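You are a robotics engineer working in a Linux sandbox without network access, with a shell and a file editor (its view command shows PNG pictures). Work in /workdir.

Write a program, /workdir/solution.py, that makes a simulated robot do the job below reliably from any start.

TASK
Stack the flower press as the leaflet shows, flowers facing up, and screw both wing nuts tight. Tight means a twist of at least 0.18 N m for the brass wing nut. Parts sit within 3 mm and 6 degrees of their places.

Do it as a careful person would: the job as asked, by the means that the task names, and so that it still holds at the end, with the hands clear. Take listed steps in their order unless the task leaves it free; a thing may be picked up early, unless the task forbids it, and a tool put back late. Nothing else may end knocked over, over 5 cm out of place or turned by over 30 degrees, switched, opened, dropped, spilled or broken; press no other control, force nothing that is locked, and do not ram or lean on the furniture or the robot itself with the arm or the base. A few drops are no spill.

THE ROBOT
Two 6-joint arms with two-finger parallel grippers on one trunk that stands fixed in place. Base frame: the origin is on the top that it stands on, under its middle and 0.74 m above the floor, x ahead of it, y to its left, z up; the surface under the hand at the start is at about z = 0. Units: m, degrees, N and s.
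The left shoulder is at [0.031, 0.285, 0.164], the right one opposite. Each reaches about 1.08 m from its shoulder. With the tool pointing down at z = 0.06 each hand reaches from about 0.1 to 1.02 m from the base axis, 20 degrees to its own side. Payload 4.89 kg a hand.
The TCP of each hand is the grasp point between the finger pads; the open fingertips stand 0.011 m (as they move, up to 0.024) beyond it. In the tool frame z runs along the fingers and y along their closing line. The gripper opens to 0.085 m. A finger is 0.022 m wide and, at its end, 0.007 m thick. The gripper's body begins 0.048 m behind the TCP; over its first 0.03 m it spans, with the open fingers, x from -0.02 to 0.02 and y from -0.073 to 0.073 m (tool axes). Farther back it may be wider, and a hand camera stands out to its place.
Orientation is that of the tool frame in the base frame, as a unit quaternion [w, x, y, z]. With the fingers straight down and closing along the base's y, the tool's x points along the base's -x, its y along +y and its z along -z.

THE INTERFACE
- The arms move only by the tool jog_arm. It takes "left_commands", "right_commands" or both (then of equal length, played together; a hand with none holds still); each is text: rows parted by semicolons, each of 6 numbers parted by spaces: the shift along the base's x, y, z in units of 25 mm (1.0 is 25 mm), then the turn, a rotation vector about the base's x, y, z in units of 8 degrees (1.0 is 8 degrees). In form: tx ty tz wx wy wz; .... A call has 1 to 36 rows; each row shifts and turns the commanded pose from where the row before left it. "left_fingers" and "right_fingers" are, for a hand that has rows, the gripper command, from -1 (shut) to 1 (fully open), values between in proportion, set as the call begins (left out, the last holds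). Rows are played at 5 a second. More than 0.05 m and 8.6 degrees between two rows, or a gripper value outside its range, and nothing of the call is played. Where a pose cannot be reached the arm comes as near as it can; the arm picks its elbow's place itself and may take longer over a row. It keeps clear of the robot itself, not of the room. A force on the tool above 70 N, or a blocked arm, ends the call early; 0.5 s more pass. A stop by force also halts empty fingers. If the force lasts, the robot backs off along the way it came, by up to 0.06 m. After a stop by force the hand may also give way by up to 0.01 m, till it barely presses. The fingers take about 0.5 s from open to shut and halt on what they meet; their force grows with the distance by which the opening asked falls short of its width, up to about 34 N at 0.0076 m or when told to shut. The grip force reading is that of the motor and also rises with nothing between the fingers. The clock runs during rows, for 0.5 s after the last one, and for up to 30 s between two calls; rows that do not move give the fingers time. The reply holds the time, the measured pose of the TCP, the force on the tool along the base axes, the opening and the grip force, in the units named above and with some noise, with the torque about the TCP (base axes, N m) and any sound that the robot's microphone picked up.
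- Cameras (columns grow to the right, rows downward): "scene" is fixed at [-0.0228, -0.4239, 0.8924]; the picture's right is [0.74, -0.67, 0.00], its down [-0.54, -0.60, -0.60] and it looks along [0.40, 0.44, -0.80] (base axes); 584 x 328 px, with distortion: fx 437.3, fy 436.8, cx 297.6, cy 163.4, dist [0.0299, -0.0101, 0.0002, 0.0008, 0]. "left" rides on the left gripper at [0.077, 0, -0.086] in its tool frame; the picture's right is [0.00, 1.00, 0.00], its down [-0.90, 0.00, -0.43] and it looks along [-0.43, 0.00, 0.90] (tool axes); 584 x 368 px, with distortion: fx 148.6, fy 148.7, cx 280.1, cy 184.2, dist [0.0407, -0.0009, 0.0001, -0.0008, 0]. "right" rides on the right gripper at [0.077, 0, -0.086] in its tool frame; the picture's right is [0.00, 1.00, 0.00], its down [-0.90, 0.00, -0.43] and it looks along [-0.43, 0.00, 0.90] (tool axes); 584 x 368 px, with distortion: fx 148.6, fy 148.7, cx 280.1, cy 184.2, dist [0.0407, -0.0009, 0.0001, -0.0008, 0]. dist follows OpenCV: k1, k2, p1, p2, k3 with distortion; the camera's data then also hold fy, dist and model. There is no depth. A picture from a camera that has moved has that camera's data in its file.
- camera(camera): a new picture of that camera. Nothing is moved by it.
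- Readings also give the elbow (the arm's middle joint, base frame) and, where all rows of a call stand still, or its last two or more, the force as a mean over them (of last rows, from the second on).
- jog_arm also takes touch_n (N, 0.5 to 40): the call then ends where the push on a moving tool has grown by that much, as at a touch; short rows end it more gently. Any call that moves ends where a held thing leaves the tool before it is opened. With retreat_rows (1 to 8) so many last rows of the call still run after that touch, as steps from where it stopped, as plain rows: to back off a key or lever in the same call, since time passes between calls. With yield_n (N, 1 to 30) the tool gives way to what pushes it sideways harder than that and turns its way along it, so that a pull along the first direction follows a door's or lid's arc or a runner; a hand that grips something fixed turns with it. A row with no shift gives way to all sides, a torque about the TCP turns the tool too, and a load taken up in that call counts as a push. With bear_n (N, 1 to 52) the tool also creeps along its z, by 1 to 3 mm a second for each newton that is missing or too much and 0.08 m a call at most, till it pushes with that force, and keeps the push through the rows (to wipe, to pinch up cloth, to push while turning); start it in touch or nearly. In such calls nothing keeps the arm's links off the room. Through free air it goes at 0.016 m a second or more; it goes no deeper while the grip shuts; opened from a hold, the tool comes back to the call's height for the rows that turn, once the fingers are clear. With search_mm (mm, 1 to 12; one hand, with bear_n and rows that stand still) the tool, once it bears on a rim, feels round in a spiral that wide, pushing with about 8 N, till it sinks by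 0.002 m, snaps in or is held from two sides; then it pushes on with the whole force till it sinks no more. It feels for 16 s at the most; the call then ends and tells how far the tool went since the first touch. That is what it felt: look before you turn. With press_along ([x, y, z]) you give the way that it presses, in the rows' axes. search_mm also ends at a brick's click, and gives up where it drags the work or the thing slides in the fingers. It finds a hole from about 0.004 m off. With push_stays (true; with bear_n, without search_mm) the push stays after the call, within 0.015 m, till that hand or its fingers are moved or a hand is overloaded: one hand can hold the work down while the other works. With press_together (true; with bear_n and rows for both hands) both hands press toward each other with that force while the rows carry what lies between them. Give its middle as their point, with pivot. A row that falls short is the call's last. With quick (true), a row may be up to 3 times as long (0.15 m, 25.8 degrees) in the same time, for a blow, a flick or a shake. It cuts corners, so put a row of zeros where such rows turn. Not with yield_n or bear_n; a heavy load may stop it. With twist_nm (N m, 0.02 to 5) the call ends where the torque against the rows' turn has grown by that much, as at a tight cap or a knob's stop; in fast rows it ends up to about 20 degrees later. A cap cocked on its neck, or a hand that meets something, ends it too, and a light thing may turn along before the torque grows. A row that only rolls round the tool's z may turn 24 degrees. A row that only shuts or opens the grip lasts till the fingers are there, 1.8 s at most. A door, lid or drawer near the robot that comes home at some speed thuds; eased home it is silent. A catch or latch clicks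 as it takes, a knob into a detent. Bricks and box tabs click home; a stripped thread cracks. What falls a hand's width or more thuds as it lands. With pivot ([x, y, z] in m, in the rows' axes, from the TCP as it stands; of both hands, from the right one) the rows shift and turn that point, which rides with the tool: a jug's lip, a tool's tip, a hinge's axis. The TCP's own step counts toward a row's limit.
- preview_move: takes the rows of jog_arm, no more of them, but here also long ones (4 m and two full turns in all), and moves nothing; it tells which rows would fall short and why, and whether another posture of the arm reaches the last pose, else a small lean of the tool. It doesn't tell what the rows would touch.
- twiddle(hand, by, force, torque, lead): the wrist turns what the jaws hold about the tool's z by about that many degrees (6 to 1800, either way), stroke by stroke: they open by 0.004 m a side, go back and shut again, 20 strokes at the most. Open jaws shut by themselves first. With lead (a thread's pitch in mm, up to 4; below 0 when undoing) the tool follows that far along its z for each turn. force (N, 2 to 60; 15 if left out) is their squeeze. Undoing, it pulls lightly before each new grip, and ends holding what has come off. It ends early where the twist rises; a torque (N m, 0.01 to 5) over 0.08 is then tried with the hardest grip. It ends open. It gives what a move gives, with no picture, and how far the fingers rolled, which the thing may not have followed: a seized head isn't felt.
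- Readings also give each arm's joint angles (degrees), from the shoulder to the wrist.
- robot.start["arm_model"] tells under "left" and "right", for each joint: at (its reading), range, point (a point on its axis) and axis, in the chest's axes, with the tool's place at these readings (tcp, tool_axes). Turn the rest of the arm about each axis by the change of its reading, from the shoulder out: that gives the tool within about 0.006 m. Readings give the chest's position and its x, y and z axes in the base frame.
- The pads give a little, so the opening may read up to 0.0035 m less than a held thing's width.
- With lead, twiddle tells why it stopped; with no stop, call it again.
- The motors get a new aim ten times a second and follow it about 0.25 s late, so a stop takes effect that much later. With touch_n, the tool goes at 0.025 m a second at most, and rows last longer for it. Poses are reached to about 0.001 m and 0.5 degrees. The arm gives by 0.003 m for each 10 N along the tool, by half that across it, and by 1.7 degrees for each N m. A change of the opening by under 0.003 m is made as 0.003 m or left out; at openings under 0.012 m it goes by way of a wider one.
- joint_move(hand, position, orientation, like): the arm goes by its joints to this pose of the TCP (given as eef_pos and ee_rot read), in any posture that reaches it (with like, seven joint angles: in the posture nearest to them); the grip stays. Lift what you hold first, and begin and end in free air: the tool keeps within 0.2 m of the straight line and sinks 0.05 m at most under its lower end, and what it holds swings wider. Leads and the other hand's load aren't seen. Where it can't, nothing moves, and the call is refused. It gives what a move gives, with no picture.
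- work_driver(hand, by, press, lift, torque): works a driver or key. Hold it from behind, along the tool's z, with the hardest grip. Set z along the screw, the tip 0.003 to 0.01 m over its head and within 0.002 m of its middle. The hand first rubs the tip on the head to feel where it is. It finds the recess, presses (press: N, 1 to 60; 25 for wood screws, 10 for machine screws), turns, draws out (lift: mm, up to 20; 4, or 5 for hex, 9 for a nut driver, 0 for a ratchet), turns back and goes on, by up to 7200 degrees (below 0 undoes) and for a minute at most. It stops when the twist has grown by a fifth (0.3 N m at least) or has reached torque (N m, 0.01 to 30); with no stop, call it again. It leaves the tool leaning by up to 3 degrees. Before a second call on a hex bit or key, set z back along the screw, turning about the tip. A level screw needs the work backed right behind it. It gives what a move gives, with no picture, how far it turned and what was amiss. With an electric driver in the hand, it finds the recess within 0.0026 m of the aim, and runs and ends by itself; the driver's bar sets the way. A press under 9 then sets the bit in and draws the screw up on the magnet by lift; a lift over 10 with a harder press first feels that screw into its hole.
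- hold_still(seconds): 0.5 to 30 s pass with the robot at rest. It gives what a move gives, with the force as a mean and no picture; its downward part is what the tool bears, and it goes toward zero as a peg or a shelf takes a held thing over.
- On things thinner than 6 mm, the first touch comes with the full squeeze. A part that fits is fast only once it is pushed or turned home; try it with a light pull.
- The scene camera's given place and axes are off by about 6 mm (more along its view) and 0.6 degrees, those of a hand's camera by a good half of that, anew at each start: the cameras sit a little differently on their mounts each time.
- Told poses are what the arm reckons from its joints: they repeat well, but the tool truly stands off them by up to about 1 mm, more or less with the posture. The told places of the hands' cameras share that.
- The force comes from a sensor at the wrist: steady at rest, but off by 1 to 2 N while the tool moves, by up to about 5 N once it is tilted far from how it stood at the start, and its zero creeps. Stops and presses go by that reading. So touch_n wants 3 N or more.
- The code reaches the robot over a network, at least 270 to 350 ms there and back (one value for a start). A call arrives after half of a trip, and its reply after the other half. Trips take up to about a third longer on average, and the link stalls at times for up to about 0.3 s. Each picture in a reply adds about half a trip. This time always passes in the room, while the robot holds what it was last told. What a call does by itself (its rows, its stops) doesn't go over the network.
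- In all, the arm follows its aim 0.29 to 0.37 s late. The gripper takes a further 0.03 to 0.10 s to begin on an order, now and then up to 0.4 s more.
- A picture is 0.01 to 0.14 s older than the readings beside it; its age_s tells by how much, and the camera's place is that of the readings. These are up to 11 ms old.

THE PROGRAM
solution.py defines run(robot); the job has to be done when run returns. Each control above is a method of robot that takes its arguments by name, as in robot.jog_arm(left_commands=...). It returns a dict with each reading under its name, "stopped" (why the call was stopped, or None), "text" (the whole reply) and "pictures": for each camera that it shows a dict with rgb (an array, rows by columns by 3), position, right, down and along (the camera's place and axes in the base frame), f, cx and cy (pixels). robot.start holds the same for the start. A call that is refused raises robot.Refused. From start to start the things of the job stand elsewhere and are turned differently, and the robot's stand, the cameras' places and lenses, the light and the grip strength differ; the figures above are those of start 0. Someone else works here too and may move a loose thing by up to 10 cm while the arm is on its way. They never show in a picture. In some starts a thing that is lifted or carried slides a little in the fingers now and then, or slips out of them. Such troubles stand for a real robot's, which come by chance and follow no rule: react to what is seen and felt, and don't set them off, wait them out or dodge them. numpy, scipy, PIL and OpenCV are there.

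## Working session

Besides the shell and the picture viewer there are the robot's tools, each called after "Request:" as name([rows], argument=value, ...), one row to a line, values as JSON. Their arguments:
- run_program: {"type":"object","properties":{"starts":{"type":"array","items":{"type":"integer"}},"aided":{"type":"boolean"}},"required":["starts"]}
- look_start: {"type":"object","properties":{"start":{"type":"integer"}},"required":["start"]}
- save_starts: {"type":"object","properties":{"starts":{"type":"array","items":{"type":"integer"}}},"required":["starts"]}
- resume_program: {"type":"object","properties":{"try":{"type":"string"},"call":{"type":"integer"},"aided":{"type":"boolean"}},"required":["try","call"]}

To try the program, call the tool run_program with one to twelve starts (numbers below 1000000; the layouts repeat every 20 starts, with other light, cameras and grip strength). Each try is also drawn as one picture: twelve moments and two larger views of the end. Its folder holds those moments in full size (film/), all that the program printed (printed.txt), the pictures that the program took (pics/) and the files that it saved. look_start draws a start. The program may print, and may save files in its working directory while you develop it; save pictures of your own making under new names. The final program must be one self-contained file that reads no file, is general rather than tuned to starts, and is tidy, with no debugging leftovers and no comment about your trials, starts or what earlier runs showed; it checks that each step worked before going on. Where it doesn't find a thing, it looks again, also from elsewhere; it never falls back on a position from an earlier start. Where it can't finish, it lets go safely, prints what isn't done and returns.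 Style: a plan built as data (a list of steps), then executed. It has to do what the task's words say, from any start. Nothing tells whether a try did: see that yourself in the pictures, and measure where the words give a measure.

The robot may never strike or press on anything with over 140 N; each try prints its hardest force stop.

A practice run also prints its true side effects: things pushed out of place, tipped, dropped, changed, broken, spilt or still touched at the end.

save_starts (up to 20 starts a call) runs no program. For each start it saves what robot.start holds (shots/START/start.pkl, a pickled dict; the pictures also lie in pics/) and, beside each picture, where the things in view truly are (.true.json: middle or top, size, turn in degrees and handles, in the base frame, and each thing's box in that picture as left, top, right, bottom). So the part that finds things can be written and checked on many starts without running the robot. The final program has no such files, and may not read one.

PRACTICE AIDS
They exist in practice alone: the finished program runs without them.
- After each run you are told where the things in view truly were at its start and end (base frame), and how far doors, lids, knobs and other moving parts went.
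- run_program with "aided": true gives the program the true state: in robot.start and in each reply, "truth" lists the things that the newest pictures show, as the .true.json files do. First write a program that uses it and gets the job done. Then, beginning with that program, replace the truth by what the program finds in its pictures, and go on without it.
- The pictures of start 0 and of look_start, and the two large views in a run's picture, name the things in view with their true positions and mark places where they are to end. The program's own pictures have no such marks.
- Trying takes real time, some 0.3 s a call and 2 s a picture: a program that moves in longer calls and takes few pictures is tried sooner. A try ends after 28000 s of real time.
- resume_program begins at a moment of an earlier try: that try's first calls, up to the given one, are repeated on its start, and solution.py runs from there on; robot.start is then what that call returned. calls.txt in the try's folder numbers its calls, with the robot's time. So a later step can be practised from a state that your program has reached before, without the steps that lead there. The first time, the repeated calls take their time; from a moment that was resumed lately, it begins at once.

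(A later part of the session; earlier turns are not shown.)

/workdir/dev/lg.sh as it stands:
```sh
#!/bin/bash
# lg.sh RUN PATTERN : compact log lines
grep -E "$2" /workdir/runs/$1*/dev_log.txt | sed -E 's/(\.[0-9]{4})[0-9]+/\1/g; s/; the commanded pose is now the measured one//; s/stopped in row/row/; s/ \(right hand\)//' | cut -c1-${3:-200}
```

View /workdir/v/a.png

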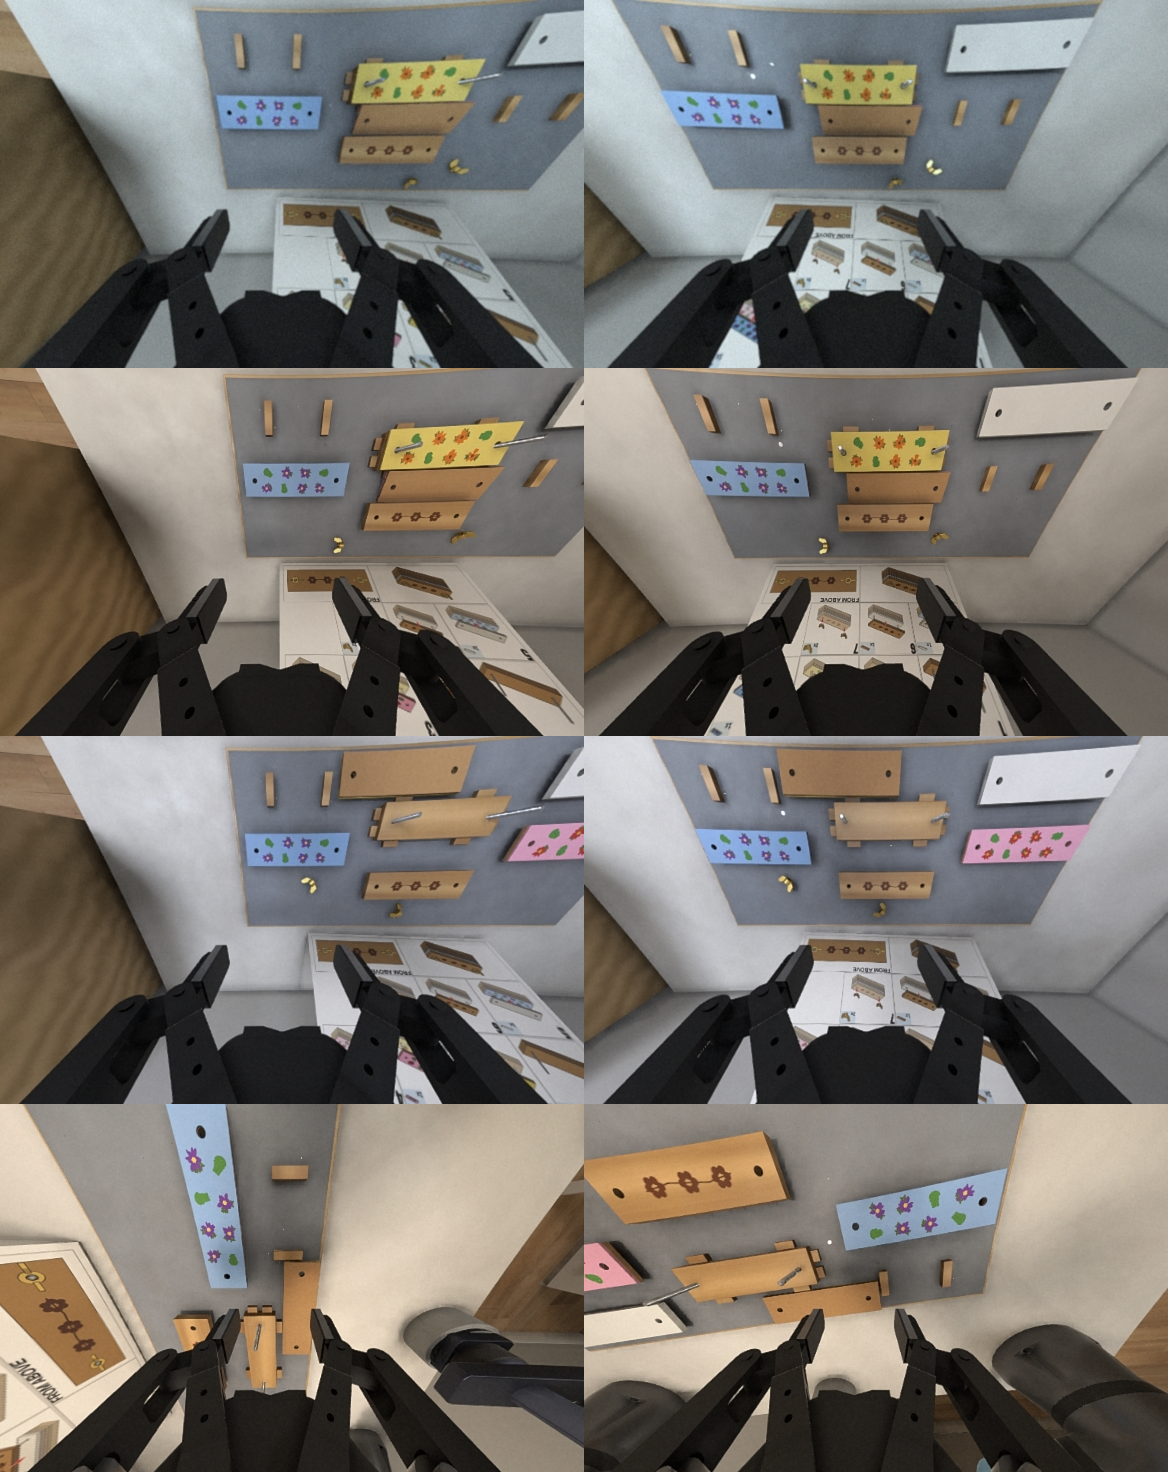

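```bash
cd /workdir; for s in 85 90; do echo "== $s"; dev/lg.sh 019_start$s 'DROP|sight|patches|face|print|TROUBLE|near' 230 | tac | sed '/DROP/q' | tac | head -42; done
```

```text
== 85
#551 DROP wooden top 0.9356 (((0.312 0.087 0.034) -90 44)) [0.2643 0.0905 0.0270]
#551 TROUBLE stack the wooden top test drop
#561 sight wooden top P([0.3620 0.0891 0.0222] yaw 89.1 tilt 3.5) 0.1899
#564    near P([0.3649 0.1056 0.0139] yaw 91.8 tilt 33.3) [-0.5317 -0.1369 0.8358] 0.1339 0.1022
#564    near P([0.3696 0.0908 0.0168] yaw 85.5 tilt 34.7) [-0.4787 -0.3070 0.8225] -0.0020 0.0865
#564    near P([0.3629 0.0758 0.0177] yaw 90.2 tilt 5.3) [-0.0913 -0.0106 0.9958] -0.138 0.181
#564    near P([0.3669 0.1165 0.0272] yaw 89.7 tilt 29.4) [0.4905 -0.0133 0.8714] -0.178 0.188
#564    near P([0.3631 0.0645 0.0169] yaw 86.6 tilt 33.6) [0.5321 -0.1546 0.8325] -0.1917 0.1066
#564 sight+ wooden top P([0.3649 0.1056 0.0139] yaw 91.8 tilt 33.3) [-0.5317 -0.1369 0.8358] 0 (((0.312 0.087 0.034) -90 44))
#564       print 0.2244
#564    face wooden top [91.68 91.45 86.92] True
#573    patches ((P([0.3106 0.0863 0.0438] yaw -90.1 tilt 31.7) 0.5361) (P([0.5541 0.0018 0.0115] yaw -82.4 tilt 40.7) 0.3914) (P([0.5337 0.1891 0.0328] yaw 41.4 tilt 38.5) 0.3017) (P([0.3092 0.0321 0.0263] yaw 68.0 tilt 24.0) 0.2
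#579 sight wooden top P([0.3091 0.0876 0.0435] yaw -90.0 tilt 36.8) 0.6627
#582    near P([0.3119 0.0880 0.0357] yaw -90.1 tilt 37.6) [0.6105 0.0001 0.7920] 0.2662 0.6584
#582    near P([0.3119 0.0879 0.0357] yaw -90.1 tilt 37.5) [0.6094 -0.0000 0.7929] 0.2684 0.6584
#582    near P([0.3119 0.0880 0.0357] yaw -90.1 tilt 37.6) [0.6108 0.0002 0.7918] 0.266 0.6584
#582    near P([0.3118 0.0880 0.0357] yaw -90.1 tilt 37.7) [0.6113 0.0001 0.7914] 0.2652 0.6584
#582    near P([0.3040 0.0829 0.0566] yaw -89.9 tilt 9.0) [-0.1426 -0.0642 0.9877] 0.2124 0.1991
#582 sight+ wooden top P([0.3119 0.0879 0.0357] yaw -90.1 tilt 37.5) [0.6094 -0.0000 0.7929] 0 (((0.312 0.087 0.034) -90 44))
#582       print 0.3073
#582    face wooden top [106.52 80.74 53.09] True
#591    patches ((P([0.3118 0.0879 0.0370] yaw -89.8 tilt 37.1) 0.5452))
#597 sight wooden top P([0.3064 0.0894 0.0382] yaw -90.3 tilt 54.2) 0.4497
#600    near P([0.3120 0.0881 0.0355] yaw -90.1 tilt 38.3) [0.6191 0.0036 0.7853] 0.199 0.6639
#600    near P([0.3120 0.0881 0.0355] yaw -90.1 tilt 38.1) [0.6172 0.0038 0.7868] 0.2022 0.6885
#600    near P([0.3120 0.0881 0.0355] yaw -90.1 tilt 38.3) [0.6195 0.0039 0.7850] 0.1981 0.6639
#600    near P([0.3120 0.0881 0.0355] yaw -90.1 tilt 38.1) [0.6168 0.0038 0.7871] 0.2022 0.6762
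#600    near P([0.3067 0.0888 0.0732] yaw -89.1 tilt 11.2) [-0.1938 0.0131 0.9809] 0.0278 0.1429
#600 sight+ wooden top P([0.3120 0.0881 0.0355] yaw -90.1 tilt 38.1) [0.6172 0.0038 0.7868] 0 (((0.312 0.087 0.034) -90 44))
#600       print 0.3073
#600    face wooden top [123.75 93.88 62.99] True
#609    patches ((P([0.3113 0.0894 0.0399] yaw -90.4 tilt 28.0) 0.5505) (P([0.5274 -0.0039 0.0467] yaw -90.1 tilt 55.7) 0.5566) (P([0.5443 0.2396 0.0190] yaw -105.2 tilt 56.7) 0.3283))
#615 sight wooden top P([0.3092 0.0877 0.0442] yaw -89.9 tilt 35.5) 0.6747
#618    near P([0.3120 0.0882 0.0357] yaw -90.1 tilt 38.4) [0.6209 0.0030 0.7839] 0.2246 0.6774
#618    near P([0.3120 0.0882 0.0357] yaw -90.1 tilt 38.4) [0.6215 0.0030 0.7834] 0.2237 0.6734
#618    near P([0.3120 0.0882 0.0357] yaw -90.1 tilt 38.4) [0.6213 0.0031 0.7836] 0.2248 0.6721
#618    near P([0.3120 0.0882 0.0357] yaw -90.1 tilt 38.4) [0.6210 0.0029 0.7838] 0.225 0.668
#618    near P([0.3040 0.0839 0.0550] yaw -89.7 tilt 11.2) [-0.1834 -0.0649 0.9809] 0.2196 0.2365
#618 sight+ wooden top P([0.3120 0.0882 0.0357] yaw -90.1 tilt 38.4) [0.6209 0.0030 0.7839] 0 (((0.312 0.087 0.034) -90 44))
#618       print 0.2976
#618    face wooden top [114.87 86.56 56.99] True
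#618 TROUBLE stack the wooden top the wooden top is not in sight
== 90
#441 DROP wooden top 0.9684 (((0.324 -0.009 0.08) -90 41)) [0.3149 -0.0096 0.0270]
#441 TROUBLE stack the wooden top test drop
#451 sight wooden top P([0.4282 -0.0098 0.0364] yaw 89.8 tilt 0.7) 0.0359
#454    near P([0.4169 -0.0001 0.0164] yaw 88.4 tilt 23.5) [-0.3906 -0.0771 0.9173] 0.1375 0.0438
#454    near P([0.4197 0.0005 0.0215] yaw 87.2 tilt 35.0) [-0.5656 -0.0992 0.8187] 0.18 0.0155
#454    near P([0.4168 -0.0139 0.0148] yaw 89.4 tilt 28.1) [-0.4553 -0.1195 0.8823] -0.0164 0.0378
#454    near P([0.4178 0.0019 0.0190] yaw 89.8 tilt 22.7) [-0.3856 -0.0152 0.9225] 0.1325 0.0495
#454    near P([0.4218 -0.0287 0.0141] yaw 91.9 tilt 19.7) [0.3011 -0.1531 0.9412] 0.1393 0.0629
#454 sight+ wooden top P([0.4197 0.0005 0.0215] yaw 87.2 tilt 35.0) [-0.5656 -0.0992 0.8187] 0 (((0.324 -0.009 0.08) -90 41))
#454       print 0.2341
#454    face wooden top [85.33 84.66 82.18] True
#463    patches ((P([0.3245 -0.0305 0.0531] yaw -90.5 tilt 14.2) 0.4047) (P([0.5782 -0.1112 0.0417] yaw 81.4 tilt 16.9) 0.3338) (P([0.3249 -0.0299 0.0479] yaw 74.3 tilt 69.0) 0.3485))
#469 sight wooden top P([0.3279 -0.0202 0.0496] yaw -91.7 tilt 29.3) 0.3673
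#472    near P([0.3187 -0.0147 0.0811] yaw -89.8 tilt 80.1) [-0.9850 -0.0067 0.1722] 0.0510 0.5875
#472    near P([0.3236 -0.0111 0.0805] yaw -90.2 tilt 28.1) [0.4713 -0.0008 0.8820] 0.2164 0.6479
#472    near P([0.3236 -0.0111 0.0805] yaw -90.2 tilt 28.1) [0.4711 -0.0009 0.8821] 0.2164 0.6432
#472    near P([0.3388 -0.0212 0.0318] yaw -92.3 tilt 42.5) [-0.6437 0.2068 0.7368] 0.1453 0.1577
#472    near P([0.3208 -0.0197 0.0661] yaw -103.9 tilt 92.9) [-0.9769 0.2075 -0.0503] 0.0068 0.6087
#472 sight+ wooden top P([0.3236 -0.0111 0.0805] yaw -90.2 tilt 28.1) [0.4713 -0.0008 0.8820] 0 (((0.324 -0.009 0.08) -90 41))
#472       print 0.3068
#472    face wooden top [87.50 65.59 41.88] True
#478 sight wooden top P([0.3206 -0.0151 0.0396] yaw 92.5 tilt 53.8) 0.2795
#481    near P([0.3424 -0.0290 0.0271] yaw 77.2 tilt 79.0) [-0.9236 0.3328 0.1905] 0.2733 0.141
#481    near P([0.3368 -0.0341 0.0352] yaw 78.5 tilt 65.7) [-0.7937 0.4484 0.4109] 0.1427 0.2815
#481    near P([0.3297 -0.0150 0.0648] yaw 84.7 tilt 29.8) [0.4708 0.1606 0.8675] 0.1944 0.2654
#481    near P([0.3237 -0.0089 0.0806] yaw 89.9 tilt 28.1) [0.4707 -0.0041 0.8823] 0.2219 0.6652
#481    near P([0.3237 -0.0107 0.0806] yaw 89.9 tilt 28.0) [0.4691 -0.0032 0.8831] 0.223 0.6306
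#481 sight+ wooden top P([0.3237 -0.0089 0.0806] yaw 89.9 tilt 28.1) [0.4707 -0.0041 0.8823] 0 (((0.324 -0.009 0.08) -90 41))
#481       print 0.3975
#481    face wooden top [83.79 61.79 39.60] True
#490    patches ((P([0.3410 -0.0225 0.0302] yaw 83.9 tilt 71.9) 0.3273) (P([0.3230 -0.0618 0.0771] yaw 14.6 tilt 76.1) 0.2709))
#496 sight wooden top P([0.3417 -0.0136 0.0267] yaw 83.3 tilt 55.7) 0.2443
#499    near P([0.3335 -0.0148 0.0316] yaw 87.1 tilt 37.1) [-0.5322 0.2827 0.7980] 0.0795 0.1632
#499    near P([0.3346 -0.0093 0.0291] yaw 90.1 tilt 58.7) [-0.8541 -0.0074 0.5200] 0.1526 0.4278
#499    near P([0.3232 -0.0082 0.0813] yaw 89.9 tilt 30.6) [0.5086 -0.0052 0.8610] 0.1709 0.6622
#499    near P([0.3232 -0.0082 0.0813] yaw 89.9 tilt 30.6) [0.5086 -0.0052 0.8610] 0.1707 0.6622
#499    near P([0.3232 -0.0082 0.0813] yaw 89.9 tilt 30.6) [0.5086 -0.0052 0.8610] 0.1705 0.6577
#499 sight+ wooden top P([0.3232 -0.0082 0.0813] yaw 89.9 tilt 30.6) [0.5086 -0.0052 0.8610] 0 (((0.324 -0.009 0.08) -90 41))
#499       print 0.4863
#499    face wooden top [96.90 72.11 46.49] True
#508    patches ((P([0.5819 0.1060 0.0406] yaw 66.7 tilt 10.3) 0.2817) (P([0.5965 -0.0974 0.0189] yaw 73.6 tilt 45.8) 0.3216) (P([0.3211 -0.0221 0.0575] yaw -90.3 tilt 10.9) 0.3826))
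#514 sight wooden top P([0.3205 -0.0117 0.0356] yaw -92.5 tilt 15.7) 0.1565
```

```bash
cd /workdir; for s in 81 82 89 91; do echo "== $s"; dev/lg.sh 019_start$s 'DROP|sight|put back|TROUBLE|STOP|TEXT|took|laid|felt' 330 | tac | sed '/DROP/q' | tac | head -16; done
```

```text
== 81
#337 DROP white pad 0.7638 (((0.221 0.143 0.034) -90 51)) [0.2656 0.0902 0.0270]
#337 TROUBLE stack the white pad test drop
#347 sight white pad P([0.2204 0.3150 0.0351] yaw 88.6 tilt 8.5) 0.1317
#350 sight+ white pad P([0.1451 0.3471 0.0070] yaw 84.1 tilt 27.6) [0.4494 -0.1097 0.8866] 0 (((0.221 0.143 0.034) -90 51))
#365 sight white pad P([0.2116 0.1473 0.0680] yaw -90.2 tilt 28.0) 0.237
#368 sight+ white pad P([0.2182 0.1436 0.0366] yaw -90.1 tilt 51.7) [-0.7847 0.0009 0.6199] 0.9153 (((0.221 0.143 0.034) -90 51))
#368 put back 0.008 0.024 P([0.0600 0.0040 0.0285] yaw -0.0 tilt 90.0) ([0.0028 0.6685 -0.0000] 89.9) [0.2391 0.2035 0.0565] False to ([0.0008 -0.6981 0.0000] -89.93) P([0.2279 0.3202 0.0461] yaw 90.1 tilt 50.0)
#375    felt False [0.4460 0.2609 -0.5206]
#380    took 0.008 0.008 False [-0.2526 0.0466 0.0760] [0.5000 0.5000 0.1000]
#381   TEXT jog_arm the left upper arm leant on something, up to 13 N
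#382   TEXT jog_arm the left upper arm leant on something, up to 12 N
#382 TROUBLE stack the white pad the hand cannot reach its aim
#383   TEXT jog_arm the left upper arm leant on something, up to 12 N
#384   TEXT jog_arm the left upper arm leant on something, up to 12 N
#394 sight white pad P([0.2131 0.1480 0.0342] yaw -93.3 tilt 38.9) 1
#397 sight+ white pad P([0.2131 0.1479 0.0339] yaw -93.3 tilt 38.7) [-0.6239 0.0350 0.7808] 0.9874 (((0.215 0.148 0.03) -93 39))
== 82
#368 DROP blue pad 0.7304 (((0.352 -0.074 0.035) -90 55)) [0.3152 -0.0099 0.0270]
#368 TROUBLE stack the blue pad test drop
#378 sight blue pad P([0.3527 -0.1326 0.0278] yaw 73.4 tilt 29.3) 0.2555
#381 sight+ blue pad P([0.3543 -0.0741 0.0362] yaw 90.2 tilt 53.3) [0.8023 -0.0037 0.5969] 0.9065 (((0.352 -0.074 0.035) -90 55))
#381 put back 0.008 0.029 P([-0.0400 -0.0040 0.0291] yaw 180.0 tilt 90.0) ([0.0104 -0.3779 0.0000] 90.04) [0.3368 -0.1143 0.0585] False to ([-0.0010 -0.6981 0.0000] 89.92) P([0.3625 -0.2395 0.0461] yaw 89.9 tilt 50.0)
#388    felt False [-0.1300 0.0000 -0.1669]
#393    took 0.008 0.0081 False [-0.3496 -2.69 -1.79] [1.90 -1.30 8.50]
#394 TROUBLE stack the blue pad the hand cannot reach its aim
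#406 sight blue pad P([0.3517 -0.0733 0.0383] yaw 89.8 tilt 63.2) 0.8434
#409 sight+ blue pad P([0.3515 -0.0734 0.0380] yaw 89.7 tilt 63.7) [0.8966 -0.0058 0.4428] 0.8772 (((0.348 -0.073 0.036) -90 63))
#409 put back 0.008 0.029 P([0.0200 -0.0040 0.0367] yaw -180.0 tilt 90.0) ([0.0024 -0.1969 0.0000] 89.71) [0.3369 -0.0534 0.0708] True to ([-0.0010 -0.6981 0.0000] 89.92) P([0.3625 -0.2395 0.0461] yaw 89.9 tilt 50.0)
#414    felt True [-0.0928 -0.5578 1.25]
#416    took 0.008 0.0096 True [0.1931 -3.21 1.26] [4.60 -1.20 3.70]
#417 TROUBLE stack the blue pad the hand cannot reach its aim
#429 sight blue pad P([0.3492 -0.0723 0.0373] yaw 89.9 tilt 60.5) 0.6145
#432 sight+ blue pad P([0.3471 -0.0723 0.0456] yaw 89.9 tilt 67.1) [0.9209 -0.0030 0.3898] 0.9042 (((0.344 -0.072 0.044) -90 67))
== 89
#72 DROP yellow pad 0.5502 (((0.242 -0.01 0.042) -90 50)) [0.2653 0.0902 0.0270]
#72 TROUBLE stack the yellow pad test drop
#82 sight yellow pad P([0.2236 -0.1564 0.0335] yaw 93.8 tilt 17.5) 0.2197
#85 sight+ yellow pad P([0.2393 -0.0176 0.0227] yaw 96.6 tilt 87.7) [-0.9926 -0.1145 0.0402] 0 (((0.242 -0.01 0.042) -90 50))
#100 sight yellow pad P([0.2413 -0.0112 0.0302] yaw -92.2 tilt 26.8) 0.5068
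#103 sight+ yellow pad P([0.2397 -0.0103 0.0453] yaw -90.3 tilt 50.3) [-0.7696 0.0129 0.6383] 0.8776 (((0.242 -0.01 0.042) -90 50))
#104 TROUBLE stack the yellow pad the hand cannot reach its aim
#114 sight yellow pad P([0.2397 -0.0103 0.0449] yaw -90.4 tilt 50.1) 0.8916
#117 sight+ yellow pad P([0.2396 -0.0103 0.0450] yaw -90.3 tilt 50.3) [-0.7692 0.0134 0.6389] 0.8559 (((0.242 -0.01 0.042) -90 50))
#118 TROUBLE stack the yellow pad the hand cannot reach its aim
#128 sight yellow pad P([0.2401 -0.0102 0.0454] yaw -90.5 tilt 49.4) 0.8521
#131 sight+ yellow pad P([0.2407 -0.0102 0.0449] yaw -90.4 tilt 48.5) [-0.7486 0.0145 0.6628] 0.8472 (((0.242 -0.01 0.042) -90 50))
#132 TROUBLE stack the yellow pad the hand cannot reach its aim
#142 sight yellow pad P([0.2400 -0.0102 0.0451] yaw -90.4 tilt 49.6) 0.8512
#145 sight+ yellow pad P([0.2408 -0.0100 0.0447] yaw -90.4 tilt 49.0) [-0.7540 0.0144 0.6567] 0.8356 (((0.242 -0.01 0.042) -90 50))
#146 TROUBLE stack the yellow pad the hand cannot reach its aim
== 91
#317 DROP white pad 0.4468 (((0.226 0.217 0.031) -111 23)) [0.2652 0.0900 0.0270]
#317 TROUBLE stack the white pad test drop
#327 sight white pad P([0.2274 0.3366 0.0235] yaw 91.3 tilt 7.4) 0.1702
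#330 sight+ white pad P([0.2252 0.2170 0.0354] yaw 69.4 tilt 22.8) [-0.3807 0.0689 0.9221] 0.9952 (((0.226 0.217 0.031) -111 23))
#331 TROUBLE stack the white pad the hand cannot reach its aim
#335 TROUBLE let go safely the hand cannot reach its aim
#342 sight white pad P([0.2254 0.2171 0.0352] yaw 69.3 tilt 22.6) 1
#345 sight+ white pad P([0.2255 0.2171 0.0351] yaw 69.2 tilt 22.4) [-0.3750 0.0713 0.9243] 0.9961 (((0.226 0.217 0.031) -111 23))
#346 TROUBLE stack the white pad the hand cannot reach its aim
#350 TROUBLE let go safely the hand cannot reach its aim
#357 sight white pad P([0.2254 0.2170 0.0354] yaw 69.2 tilt 22.9) 1
#360 sight+ white pad P([0.2254 0.2169 0.0353] yaw 69.2 tilt 22.6) [-0.3771 0.0709 0.9235] 0.9961 (((0.226 0.217 0.031) -111 23))
#361 TROUBLE stack the white pad the hand cannot reach its aim
#365 TROUBLE let go safely the hand cannot reach its aim
#372 sight white pad P([0.2255 0.2172 0.0350] yaw 69.2 tilt 22.8) 1
#375 sight+ white pad P([0.2254 0.2171 0.0351] yaw 69.3 tilt 22.4) [-0.3749 0.0713 0.9243] 0.9961 (((0.226 0.217 0.031) -111 23))
```

```bash
cd /workdir; grep -rl "preview" runs/*/calls.txt | head; grep -rh -i -A3 "fall short\|would" runs/00[1-9]*/printed.txt | head -30; grep -n "preview" dev/*.py | head
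```

```text
runs/003_start3/calls.txt
runs/007_start4/calls.txt
runs/008_start4/calls.txt
runs/009_start4/calls.txt
runs/010_start4/calls.txt
runs/011_start4/calls.txt
PREV left [0.22, 0.32, 0.042] {'stopped': None, 'text': "left hand would fall short: row 2, 3 (row 2: the arm would meet the robot's body; short by 0.021 m and 0.0 degrees; no clear posture reaches the last pose from here; it does with the tool turned by [0.0, 15.0, 0.0] degrees about the base axes)", 'left hand would fall short': "row 2, 3 (row 2: the arm would meet the robot's body; short by 0.021 m and 0.0 degrees; no clear posture reaches the last pose from here; it does with the tool turned by [0.0, 15.0, 0.0] degrees about the base axes)"}
PREV right [0.22, -0.19, 0.042] {'stopped': None, 'text': 'every row is in reach', 'every row is in reach': ''}
PREV left [0.22, 0.32, 0.042] {'stopped': None, 'text': "left hand would fall short: row 2, 3 (row 2: the arm would meet the robot's body; short by 0.021 m and 0.0 degrees; no clear posture reaches the last pose from here; it does with the tool turned by [0.0, 15.0, 0.0] degrees about the base axes)", 'left hand would fall short': "row 2, 3 (row 2: the arm would meet the robot's body; short by 0.021 m and 0.0 degrees; no clear posture reaches the last pose from here; it does with the tool turned by [0.0, 15.0, 0.0] degrees about the base axes)"}
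PREV right [0.22, -0.19, 0.042] {'stopped': None, 'text': 'every row is in reach', 'every row is in reach': ''}
 right t=11.5 p [ 0.3497 -0.0815  0.2202] err [-0.3 -1.5  0.2] rot [-0.1  -0.05  0.07] f [ 1.6 -2.1 -1.7] tq [0.29 0.06 0.27] w 0.0851 g 0.1 q [-4.6, -16.8, 0.0, 145.6, 116.3, 20.6, 76.6]
 left t=16.3 p [0.3502 0.1198 0.1993] err [ 0.2 -0.2 -0.7] rot [-0.08  0.08 -0.  ] f [0.4 0.1 0. ] tq [-0.02  0.06  0.  ] w 0.0431 g 0.0 q [27.2, -9.5, 0.0, 120.7, 111.2, 89.9, -62.9]
dev/debug.py:22:            if extra and n != 'preview_move': log('  TEXT', n, ' | '.join(extra)[:400])
dev/e2.py:5:    r = robot.preview_move(**{A.side + '_commands': ';'.join(rows)})
dev/x3.py:26:    r = robot.preview_move(right_commands=h.rows(h.route([place.at_height(0.15), place], 35 * MM))); log(r['text'][:600])
```

```bash
cd /workdir; for s in 80 81 82 83 84 85 86 87 89 90 91 92; do echo "== $s"; dev/lg.sh 019_start$s 'DROP|sight\+|TROUBLE' 200 | grep -v "test drop" | awk '/DROP/{n=0} {n++; if(n<=4) print}' | cut -c1-170; done
```

```text
== 80
#69 TROUBLE stack the yellow pad the part slipped out of the fingers
#82 sight+ yellow pad P([0.2373 -0.1256 0.0304] yaw 92.4 tilt 3.4) [-0.0090 -0.0592 0.9982] 1 (((0.237 -0.125 0.027) -88 3))
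#125 DROP pink pad 0.8068 (((0.304 0.082 0.03) -90 38)) [0.2646 0.0399 0.0270]
#138 sight+ pink pad P([0.2823 0.2969 -0.0556] yaw 91.0 tilt 16.4) [-0.0951 0.2653 0.9595] 0 (((0.304 0.082 0.03) -90 38))
#156 sight+ pink pad P([0.3050 0.0818 0.0332] yaw -90.1 tilt 37.4) [0.6080 -0.0024 0.7940] 0.9692 (((0.304 0.082 0.03) -90 38))
#192 DROP pink pad 0.9201 (((0.316 0.059 0.023) 90 162)) [0.2646 0.0399 0.0270]
#205 sight+ pink pad P([0.3084 0.2373 0.0140] yaw 94.6 tilt 12.8) [0.0795 0.2069 0.9751] 0 (((0.316 0.059 0.023) 90 162))
#232 TROUBLE stack the pink pad the pink pad is not in sight
#245 sight+ pink pad P([0.3076 0.2372 0.0062] yaw 98.3 tilt 19.5) [0.0550 0.3289 0.9428] 0 (((0.316 0.059 0.023) 90 162))
== 81
#72 DROP yellow pad 0.4635 (((0.234 -0.024 0.029) -76 19)) [0.2656 0.0902 0.0270]
#85 sight+ yellow pad P([0.2359 -0.0249 0.0325] yaw 99.6 tilt 34.3) [0.5189 -0.2183 0.8265] 0.2448 (((0.234 -0.024 0.029) -76 19))
#103 sight+ yellow pad P([0.2331 -0.0242 0.0325] yaw -76.4 tilt 18.5) [-0.3178 -0.0120 0.9481] 1 (((0.234 -0.024 0.029) -76 19))
#117 TROUBLE stack the yellow pad the part slipped out of the fingers
#196 DROP pink pad 0.5225 (((0.288 0.197 0.037) -80 8)) [0.2656 0.0902 0.0270]
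#209 sight+ pink pad P([0.2875 0.1979 0.0430] yaw 99.4 tilt 10.2) [-0.0109 0.1775 0.9841] 0.6184 (((0.288 0.197 0.037) -80 8))
#259 DROP blue pad 0.5937 (((0.309 -0.003 0.035) -101 36)) [0.2656 0.0902 0.0270]
#272 sight+ blue pad P([0.3050 -0.0500 0.0610] yaw 89.9 tilt 70.3) [-0.1833 -0.9237 0.3365] 0 (((0.309 -0.003 0.035) -101 36))
#290 sight+ blue pad P([0.3106 -0.0027 0.0376] yaw 78.8 tilt 35.3) [0.5732 -0.0673 0.8166] 0.8969 (((0.309 -0.003 0.035) -101 36))
#337 DROP white pad 0.7638 (((0.221 0.143 0.034) -90 51)) [0.2656 0.0902 0.0270]
#350 sight+ white pad P([0.1451 0.3471 0.0070] yaw 84.1 tilt 27.6) [0.4494 -0.1097 0.8866] 0 (((0.221 0.143 0.034) -90 51))
#368 sight+ white pad P([0.2182 0.1436 0.0366] yaw -90.1 tilt 51.7) [-0.7847 0.0009 0.6199] 0.9153 (((0.221 0.143 0.034) -90 51))
#382 TROUBLE stack the white pad the hand cannot reach its aim
== 82
#72 DROP yellow pad 0.5305 (((0.28 -0.109 0.028) -79 18)) [0.3152 -0.0099 0.0270]
#85 sight+ yellow pad P([0.2924 -0.1587 0.0496] yaw 63.3 tilt 52.9) [0.2598 -0.7545 0.6027] 0 (((0.28 -0.109 0.028) -79 18))
#103 sight+ yellow pad P([0.2786 -0.1088 0.0316] yaw -79.0 tilt 18.0) [-0.3090 -0.0028 0.9511] 1 (((0.28 -0.109 0.028) -79 18))
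#106 TROUBLE stack the yellow pad the yellow pad is no longer where it was
#166 DROP pink pad 0.9899 (((0.315 -0.007 0.083) -90 0)) [0.3152 -0.0099 0.0270]
#179 sight+ pink pad P([0.3543 0.1837 0.0136] yaw 88.8 tilt 14.4) [0.2186 -0.1200 0.9684] 0 (((0.315 -0.007 0.083) -90 0))
#197 sight+ pink pad P([0.3154 -0.0069 0.0866] yaw 89.8 tilt 0.0) [-0.0002 -0.0004 1.0000] 0.9744 (((0.315 -0.007 0.083) -90 0))
#215 DROP pink pad 0.302 (((0.337 0.145 0.03) -85 8)) [0.3152 -0.0099 0.0270]
#228 sight+ pink pad P([0.3453 0.0802 0.0647] yaw 53.5 tilt 68.9) [-0.3387 -0.8693 0.3600] 0 (((0.337 0.145 0.03) -85 8))
#246 sight+ pink pad P([0.3374 0.1456 0.0338] yaw 95.5 tilt 7.8) [-0.0011 0.1364 0.9907] 0.9906 (((0.337 0.145 0.03) -85 8))
#260 TROUBLE stack the pink pad the part slipped out of the fingers
#338 DROP blue pad 0.395 (((0.344 -0.143 0.038) -104 12)) [0.3152 -0.0099 0.0270]
#351 sight+ blue pad P([0.3438 -0.1434 0.0413] yaw 76.4 tilt 12.4) [-0.0023 -0.2149 0.9766] 0.992 (((0.344 -0.143 0.038) -104 12))
#368 DROP blue pad 0.7304 (((0.352 -0.074 0.035) -90 55)) [0.3152 -0.0099 0.0270]
#381 sight+ blue pad P([0.3543 -0.0741 0.0362] yaw 90.2 tilt 53.3) [0.8023 -0.0037 0.5969] 0.9065 (((0.352 -0.074 0.035) -90 55))
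#394 TROUBLE stack the blue pad the hand cannot reach its aim
#409 sight+ blue pad P([0.3515 -0.0734 0.0380] yaw 89.7 tilt 63.7) [0.8966 -0.0058 0.4428] 0.8772 (((0.348 -0.073 0.036) -90 63))
== 83
#66 TROUBLE stack the yellow pad the part slipped out of the fingers
#126 DROP pink pad 0.9177 (((0.317 0.11 0.02) -90 169)) [0.2649 0.0905 0.0270]
#139 sight+ pink pad P([0.3069 0.2896 0.0243] yaw 92.5 tilt 7.7) [0.1282 0.0380 0.9910] 0 (((0.317 0.11 0.02) -90 169))
#166 TROUBLE stack the pink pad the pink pad is not in sight
#179 sight+ pink pad P([0.3078 0.2896 0.0181] yaw 92.8 tilt 6.1) [0.0395 0.0980 0.9944] 0 (((0.317 0.11 0.02) -90 169))
== 84
#72 DROP yellow pad 0.567 (((0.244 -0.005 0.043) -90 54)) [0.2655 0.0896 0.0270]
#85 sight+ yellow pad P([0.2387 -0.0596 0.0420] yaw 102.0 tilt 100.6) [-0.9052 -0.3832 -0.1841] 0 (((0.244 -0.005 0.043) -90 54))
#103 sight+ yellow pad P([0.2412 -0.0061 0.0457] yaw -89.7 tilt 54.1) [-0.8098 0.0053 0.5866] 0.896 (((0.244 -0.005 0.043) -90 54))
#134 TROUBLE stack the yellow pad the part slipped out of the fingers
#213 DROP pink pad 0.6357 (((0.282 0.171 0.06) -90 61)) [0.2655 0.0896 0.0270]
#226 sight+ pink pad P([0.3613 0.2855 0.0208] yaw 124.2 tilt 64.0) [0.7207 0.5366 0.4389] 0 (((0.282 0.171 0.06) -90 61))
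#244 sight+ pink pad P([0.2859 0.1706 0.0617] yaw -89.7 tilt 60.5) [0.8702 0.0050 0.4927] 0 (((0.282 0.171 0.06) -90 61))
#262 sight+ pink pad P([0.2860 0.1706 0.0619] yaw 90.4 tilt 60.6) [0.8711 0.0057 0.4911] 0 (((0.282 0.171 0.06) -90 61))
#359 DROP blue pad 0.4431 (((0.299 -0.033 0.038) -99 42)) [0.2655 0.0896 0.0270]
#372 sight+ blue pad P([0.3012 -0.0332 0.0398] yaw 80.7 tilt 40.2) [0.6431 -0.0558 0.7638] 0.9412 (((0.299 -0.033 0.038) -99 42))
#383 DROP blue pad 0.738 (((0.301 0.03 0.036) -96 63)) [0.2655 0.0896 0.0270]
#396 sight+ blue pad P([0.3045 0.0293 0.0381] yaw 84.2 tilt 63.0) [0.8865 -0.0905 0.4537] 0.916 (((0.301 0.03 0.036) -96 63))
#418 sight+ blue pad P([0.2932 -0.1415 0.0285] yaw 90.4 tilt 0.1) [0.0007 -0.0009 1.0000] 1 (((0.293 -0.141 0.025) -90 0))
#464 DROP white pad 1.025 (((0.266 0.084 0.083) -90 0)) [0.2655 0.0896 0.0270]
#477 sight+ white pad P([0.2262 0.2804 0.0233] yaw 93.6 tilt 7.3) [0.1251 0.0229 0.9919] 0 (((0.266 0.084 0.083) -90 0))
#540 TROUBLE stack the wooden top the part slipped out of the fingers
#567 DROP wooden top 0.6805 (((0.337 0.091 0.024) -90 164)) [0.2655 0.0896 0.0270]
#580 sight+ wooden top P([0.3365 0.0899 0.0298] yaw 90.0 tilt 14.8) [-0.2547 0.0017 0.9670] 1 (((0.337 0.091 0.024) -90 164))
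#580 TROUBLE stack the wooden top there is no room for the fingers
#593 sight+ wooden top P([0.3365 0.0900 0.0295] yaw 90.0 tilt 15.1) [-0.2607 0.0007 0.9654] 0.9846 (((0.337 0.091 0.024) -90 164))
== 85
#72 DROP yellow pad 0.608 (((0.237 0.004 0.031) -69 16)) [0.2643 0.0905 0.0270]
#85 sight+ yellow pad P([0.2200 -0.1776 0.0090] yaw 91.0 tilt 7.6) [0.0474 -0.1239 0.9912] 0 (((0.237 0.004 0.031) -69 16))
#103 sight+ yellow pad P([0.2351 0.0049 0.0342] yaw -68.8 tilt 15.8) [-0.2723 -0.0030 0.9622] 1 (((0.237 0.004 0.031) -69 16))
#144 DROP pink pad 0.5555 (((0.29 0.189 0.038) -80 8)) [0.2643 0.0905 0.0270]
#157 sight+ pink pad P([0.2884 0.1901 0.0426] yaw 99.7 tilt 9.2) [-0.0081 0.1601 0.9871] 0.6845 (((0.29 0.189 0.038) -80 8))
#204 DROP blue pad 0.5037 (((0.294 -0.021 0.041) -98 56)) [0.2643 0.0905 0.0270]
#217 sight+ blue pad P([0.2824 -0.0792 0.0759] yaw 118.2 tilt 85.0) [0.9458 0.3129 0.0872] 0 (((0.294 -0.021 0.041) -98 56))
#253 sight+ blue pad P([0.2954 -0.0207 0.0430] yaw -97.6 tilt 54.4) [0.8101 -0.0733 0.5816] 0.9151 (((0.294 -0.021 0.041) -98 56))
#290 DROP blue pad 0.8475 (((0.3 0.057 0.035) 89 57)) [0.2643 0.0905 0.0270]
#303 sight+ blue pad P([0.3588 -0.1609 -0.0211] yaw 89.9 tilt 19.7) [0.0083 0.3373 0.9414] 0 (((0.3 0.057 0.035) 89 57))
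#321 sight+ blue pad P([0.3023 0.0581 0.0374] yaw 88.9 tilt 57.4) [0.8425 -0.0157 0.5385] 0.8933 (((0.3 0.057 0.035) 89 57))
#382 DROP white pad 0.6058 (((0.223 0.177 0.034) -96 54)) [0.2643 0.0905 0.0270]
#395 sight+ white pad P([0.2172 0.2643 0.0323] yaw 106.6 tilt 77.3) [0.9212 0.3208 0.2202] 0 (((0.223 0.177 0.034) -96 54))
#413 sight+ white pad P([0.2183 0.1779 0.0370] yaw 83.8 tilt 53.8) [-0.8023 0.0890 0.5902] 0.8882 (((0.223 0.177 0.034) -96 54))
#448 DROP white pad 0.7503 (((0.222 0.148 0.034) -90 53)) [0.2643 0.0905 0.0270]
#461 sight+ white pad P([0.1256 0.2830 0.0340] yaw 58.6 tilt 79.3) [0.9462 -0.2647 0.1863] 0 (((0.222 0.148 0.034) -90 53))
#479 sight+ white pad P([0.2179 0.1486 0.0370] yaw 89.6 tilt 52.7) [-0.7954 0.0048 0.6061] 0.8592 (((0.222 0.148 0.034) -90 53))
#551 DROP wooden top 0.9356 (((0.312 0.087 0.034) -90 44)) [0.2643 0.0905 0.0270]
#564 sight+ wooden top P([0.3649 0.1056 0.0139] yaw 91.8 tilt 33.3) [-0.5317 -0.1369 0.8358] 0 (((0.312 0.087 0.034) -90 44))
#582 sight+ wooden top P([0.3119 0.0879 0.0357] yaw -90.1 tilt 37.5) [0.6094 -0.0000 0.7929] 0 (((0.312 0.087 0.034) -90 44))
#600 sight+ wooden top P([0.3120 0.0881 0.0355] yaw -90.1 tilt 38.1) [0.6172 0.0038 0.7868] 0 (((0.312 0.087 0.034) -90 44))
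== 86
#69 DROP yellow pad 0.4956 (((0.237 -0.02 0.03) -79 9)) [0.2650 0.0900 0.0270]
#82 sight+ yellow pad P([0.2539 -0.0780 0.0555] yaw 48.0 tilt 76.9) [-0.2988 -0.9271 0.2263] 0 (((0.237 -0.02 0.03) -79 9))
#100 sight+ yellow pad P([0.2368 -0.0207 0.0338] yaw 100.6 tilt 9.0) [-0.1504 -0.0414 0.9877] 1 (((0.237 -0.02 0.03) -79 9))
#145 DROP pink pad 0.8727 (((0.272 0.117 0.068) -91 19)) [0.2650 0.0900 0.0270]
#158 sight+ pink pad P([0.3049 0.3228 -0.0190] yaw 89.1 tilt 27.3) [-0.0282 0.4579 0.8886] 0 (((0.272 0.117 0.068) -91 19))
#176 sight+ pink pad P([0.2722 0.1154 0.0720] yaw 88.9 tilt 19.0) [-0.0044 -0.3248 0.9458] 0.9781 (((0.272 0.117 0.068) -91 19))
#222 DROP blue pad 0.358 (((0.29 -0.054 0.035) -103 12)) [0.2650 0.0900 0.0270]
#235 sight+ blue pad P([0.2905 -0.0549 0.0388] yaw 76.7 tilt 12.4) [-0.0023 -0.2152 0.9766] 1 (((0.29 -0.054 0.035) -103 12))
#284 DROP white pad 0.4778 (((0.214 0.203 0.021) -120 4)) [0.2650 0.0900 0.0270]
#297 sight+ white pad P([0.2142 0.2022 0.0252] yaw 60.2 tilt 3.6) [-0.0074 -0.0621 0.9980] 0.9868 (((0.214 0.203 0.021) -120 4))
#347 DROP wooden top 0.6996 (((0.338 0.085 0.024) -90 165)) [0.2650 0.0900 0.0270]
#360 sight+ wooden top P([0.3360 0.0850 0.0296] yaw 89.8 tilt 15.0) [-0.2586 -0.0018 0.9660] 0.9956 (((0.338 0.085 0.024) -90 165))
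== 87
#70 DROP yellow pad 0.661 (((0.206 0.014 0.019) -90 170)) [0.2649 0.0900 0.0270]
#83 sight+ yellow pad P([0.2222 -0.1775 0.0104] yaw 67.7 tilt 71.0) [-0.8703 0.3695 0.3257] 0 (((0.206 0.014 0.019) -90 170))
#110 TROUBLE stack the yellow pad the yellow pad is not in sight
#123 sight+ yellow pad P([0.2206 -0.1713 -0.0003] yaw 99.7 tilt 38.2) [0.2887 0.5470 0.7858] 0 (((0.206 0.014 0.019) -90 170))
== 89
#72 DROP yellow pad 0.5502 (((0.242 -0.01 0.042) -90 50)) [0.2653 0.0902 0.0270]
#85 sight+ yellow pad P([0.2393 -0.0176 0.0227] yaw 96.6 tilt 87.7) [-0.9926 -0.1145 0.0402] 0 (((0.242 -0.01 0.042) -90 50))
#103 sight+ yellow pad P([0.2397 -0.0103 0.0453] yaw -90.3 tilt 50.3) [-0.7696 0.0129 0.6383] 0.8776 (((0.242 -0.01 0.042) -90 50))
#104 TROUBLE stack the yellow pad the hand cannot reach its aim
== 90
#72 DROP yellow pad 1.017 (((0.316 -0.006 0.083) -90 0)) [0.3149 -0.0096 0.0270]
#85 sight+ yellow pad P([0.2704 -0.2601 0.0201] yaw 89.1 tilt 7.5) [0.0532 -0.1189 0.9915] 0 (((0.316 -0.006 0.083) -90 0))
#103 sight+ yellow pad P([0.3151 -0.0058 0.0867] yaw 89.9 tilt 0.9) [-0.0152 0.0027 0.9999] 0.9797 (((0.316 -0.006 0.083) -90 0))
#150 DROP pink pad 0.6225 (((0.352 0.074 0.03) -87 38)) [0.3149 -0.0096 0.0270]
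#163 sight+ pink pad P([0.3519 0.1054 0.0312] yaw 104.7 tilt 47.4) [0.4426 0.5877 0.6773] 0 (((0.352 0.074 0.03) -87 38))
#181 sight+ pink pad P([0.3536 0.0740 0.0333] yaw 93.3 tilt 37.4) [0.6059 0.0358 0.7948] 0.9437 (((0.352 0.074 0.03) -87 38))
#242 DROP blue pad 0.378 (((0.341 -0.148 0.036) -102 12)) [0.3149 -0.0096 0.0270]
#255 sight+ blue pad P([0.3404 -0.1489 0.0401] yaw 77.7 tilt 12.3) [-0.0109 -0.2121 0.9772] 0.9787 (((0.341 -0.148 0.036) -102 12))
#302 DROP white pad 0.5486 (((0.27 0.09 0.037) -108 42)) [0.3149 -0.0096 0.0270]
#315 sight+ white pad P([0.2698 0.0900 0.0371] yaw 72.3 tilt 34.5) [-0.5527 0.1256 0.8239] 0.7403 (((0.27 0.09 0.037) -108 42))
#362 DROP wooden top 0.8387 (((0.399 -0.003 0.027) -90 157)) [0.3149 -0.0096 0.0270]
#375 sight+ wooden top P([0.3964 -0.0024 0.0324] yaw 90.3 tilt 23.2) [-0.3943 0.0006 0.9190] 0 (((0.399 -0.003 0.027) -90 157))
#393 sight+ wooden top P([0.3962 -0.0024 0.0327] yaw 90.3 tilt 23.0) [-0.3915 0.0013 0.9202] 0.9609 (((0.399 -0.003 0.027) -90 157))
#441 DROP wooden top 0.9684 (((0.324 -0.009 0.08) -90 41)) [0.3149 -0.0096 0.0270]
#454 sight+ wooden top P([0.4197 0.0005 0.0215] yaw 87.2 tilt 35.0) [-0.5656 -0.0992 0.8187] 0 (((0.324 -0.009 0.08) -90 41))
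#472 sight+ wooden top P([0.3236 -0.0111 0.0805] yaw -90.2 tilt 28.1) [0.4713 -0.0008 0.8820] 0 (((0.324 -0.009 0.08) -90 41))
#481 sight+ wooden top P([0.3237 -0.0089 0.0806] yaw 89.9 tilt 28.1) [0.4707 -0.0041 0.8823] 0 (((0.324 -0.009 0.08) -90 41))
== 91
#72 DROP yellow pad 0.3196 (((0.235 -0.067 0.027) -90 3)) [0.2652 0.0900 0.0270]
#85 sight+ yellow pad P([0.2354 -0.0673 0.0308] yaw 90.1 tilt 3.5) [0.0008 -0.0603 0.9982] 1 (((0.235 -0.067 0.027) -90 3))
#128 DROP pink pad 0.3006 (((0.292 0.251 0.029) -87 8)) [0.2652 0.0900 0.0270]
#141 sight+ pink pad P([0.2927 0.2518 0.0333] yaw 92.9 tilt 7.8) [0.0030 0.1359 0.9907] 0.9918 (((0.292 0.251 0.029) -87 8))
#191 DROP blue pad 0.9545 (((0.278 0.08 0.068) -90 60)) [0.2652 0.0900 0.0270]
#204 sight+ blue pad P([0.3502 -0.1596 -0.0098] yaw 96.2 tilt 28.3) [-0.4567 0.1257 0.8807] 0 (((0.278 0.08 0.068) -90 60))
#222 sight+ blue pad P([0.2715 0.0775 0.0516] yaw -71.1 tilt 25.7) [0.4030 0.1604 0.9010] 0 (((0.278 0.08 0.068) -90 60))
#249 sight+ blue pad P([0.2817 0.0801 0.0700] yaw 89.9 tilt 59.5) [0.8614 -0.0016 0.5079] 0.8938 (((0.278 0.08 0.068) -90 60))
#317 DROP white pad 0.4468 (((0.226 0.217 0.031) -111 23)) [0.2652 0.0900 0.0270]
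#330 sight+ white pad P([0.2252 0.2170 0.0354] yaw 69.4 tilt 22.8) [-0.3807 0.0689 0.9221] 0.9952 (((0.226 0.217 0.031) -111 23))
#331 TROUBLE stack the white pad the hand cannot reach its aim
#335 TROUBLE let go safely the hand cannot reach its aim
== 92
#79 DROP yellow pad 0.3382 (((0.285 -0.112 0.027) -90 3)) [0.3151 0.0406 0.0270]
#92 sight+ yellow pad P([0.2856 -0.1120 0.0312] yaw 90.2 tilt 3.6) [-0.0019 -0.0624 0.9980] 1 (((0.285 -0.112 0.027) -90 3))
#107 DROP yellow pad 0.6224 (((0.251 -0.046 0.015) -91 180)) [0.3151 0.0406 0.0270]
#120 sight+ yellow pad P([0.2508 -0.0452 0.0191] yaw 89.2 tilt 0.0) [0.0002 -0.0005 1.0000] 0 (((0.251 -0.046 0.015) -91 180))
#147 TROUBLE stack the yellow pad the yellow pad is not in sight
#160 sight+ yellow pad P([0.2509 -0.0453 0.0190] yaw 89.3 tilt 0.2) [0.0002 -0.0032 1.0000] 0 (((0.251 -0.046 0.015) -91 180))
```

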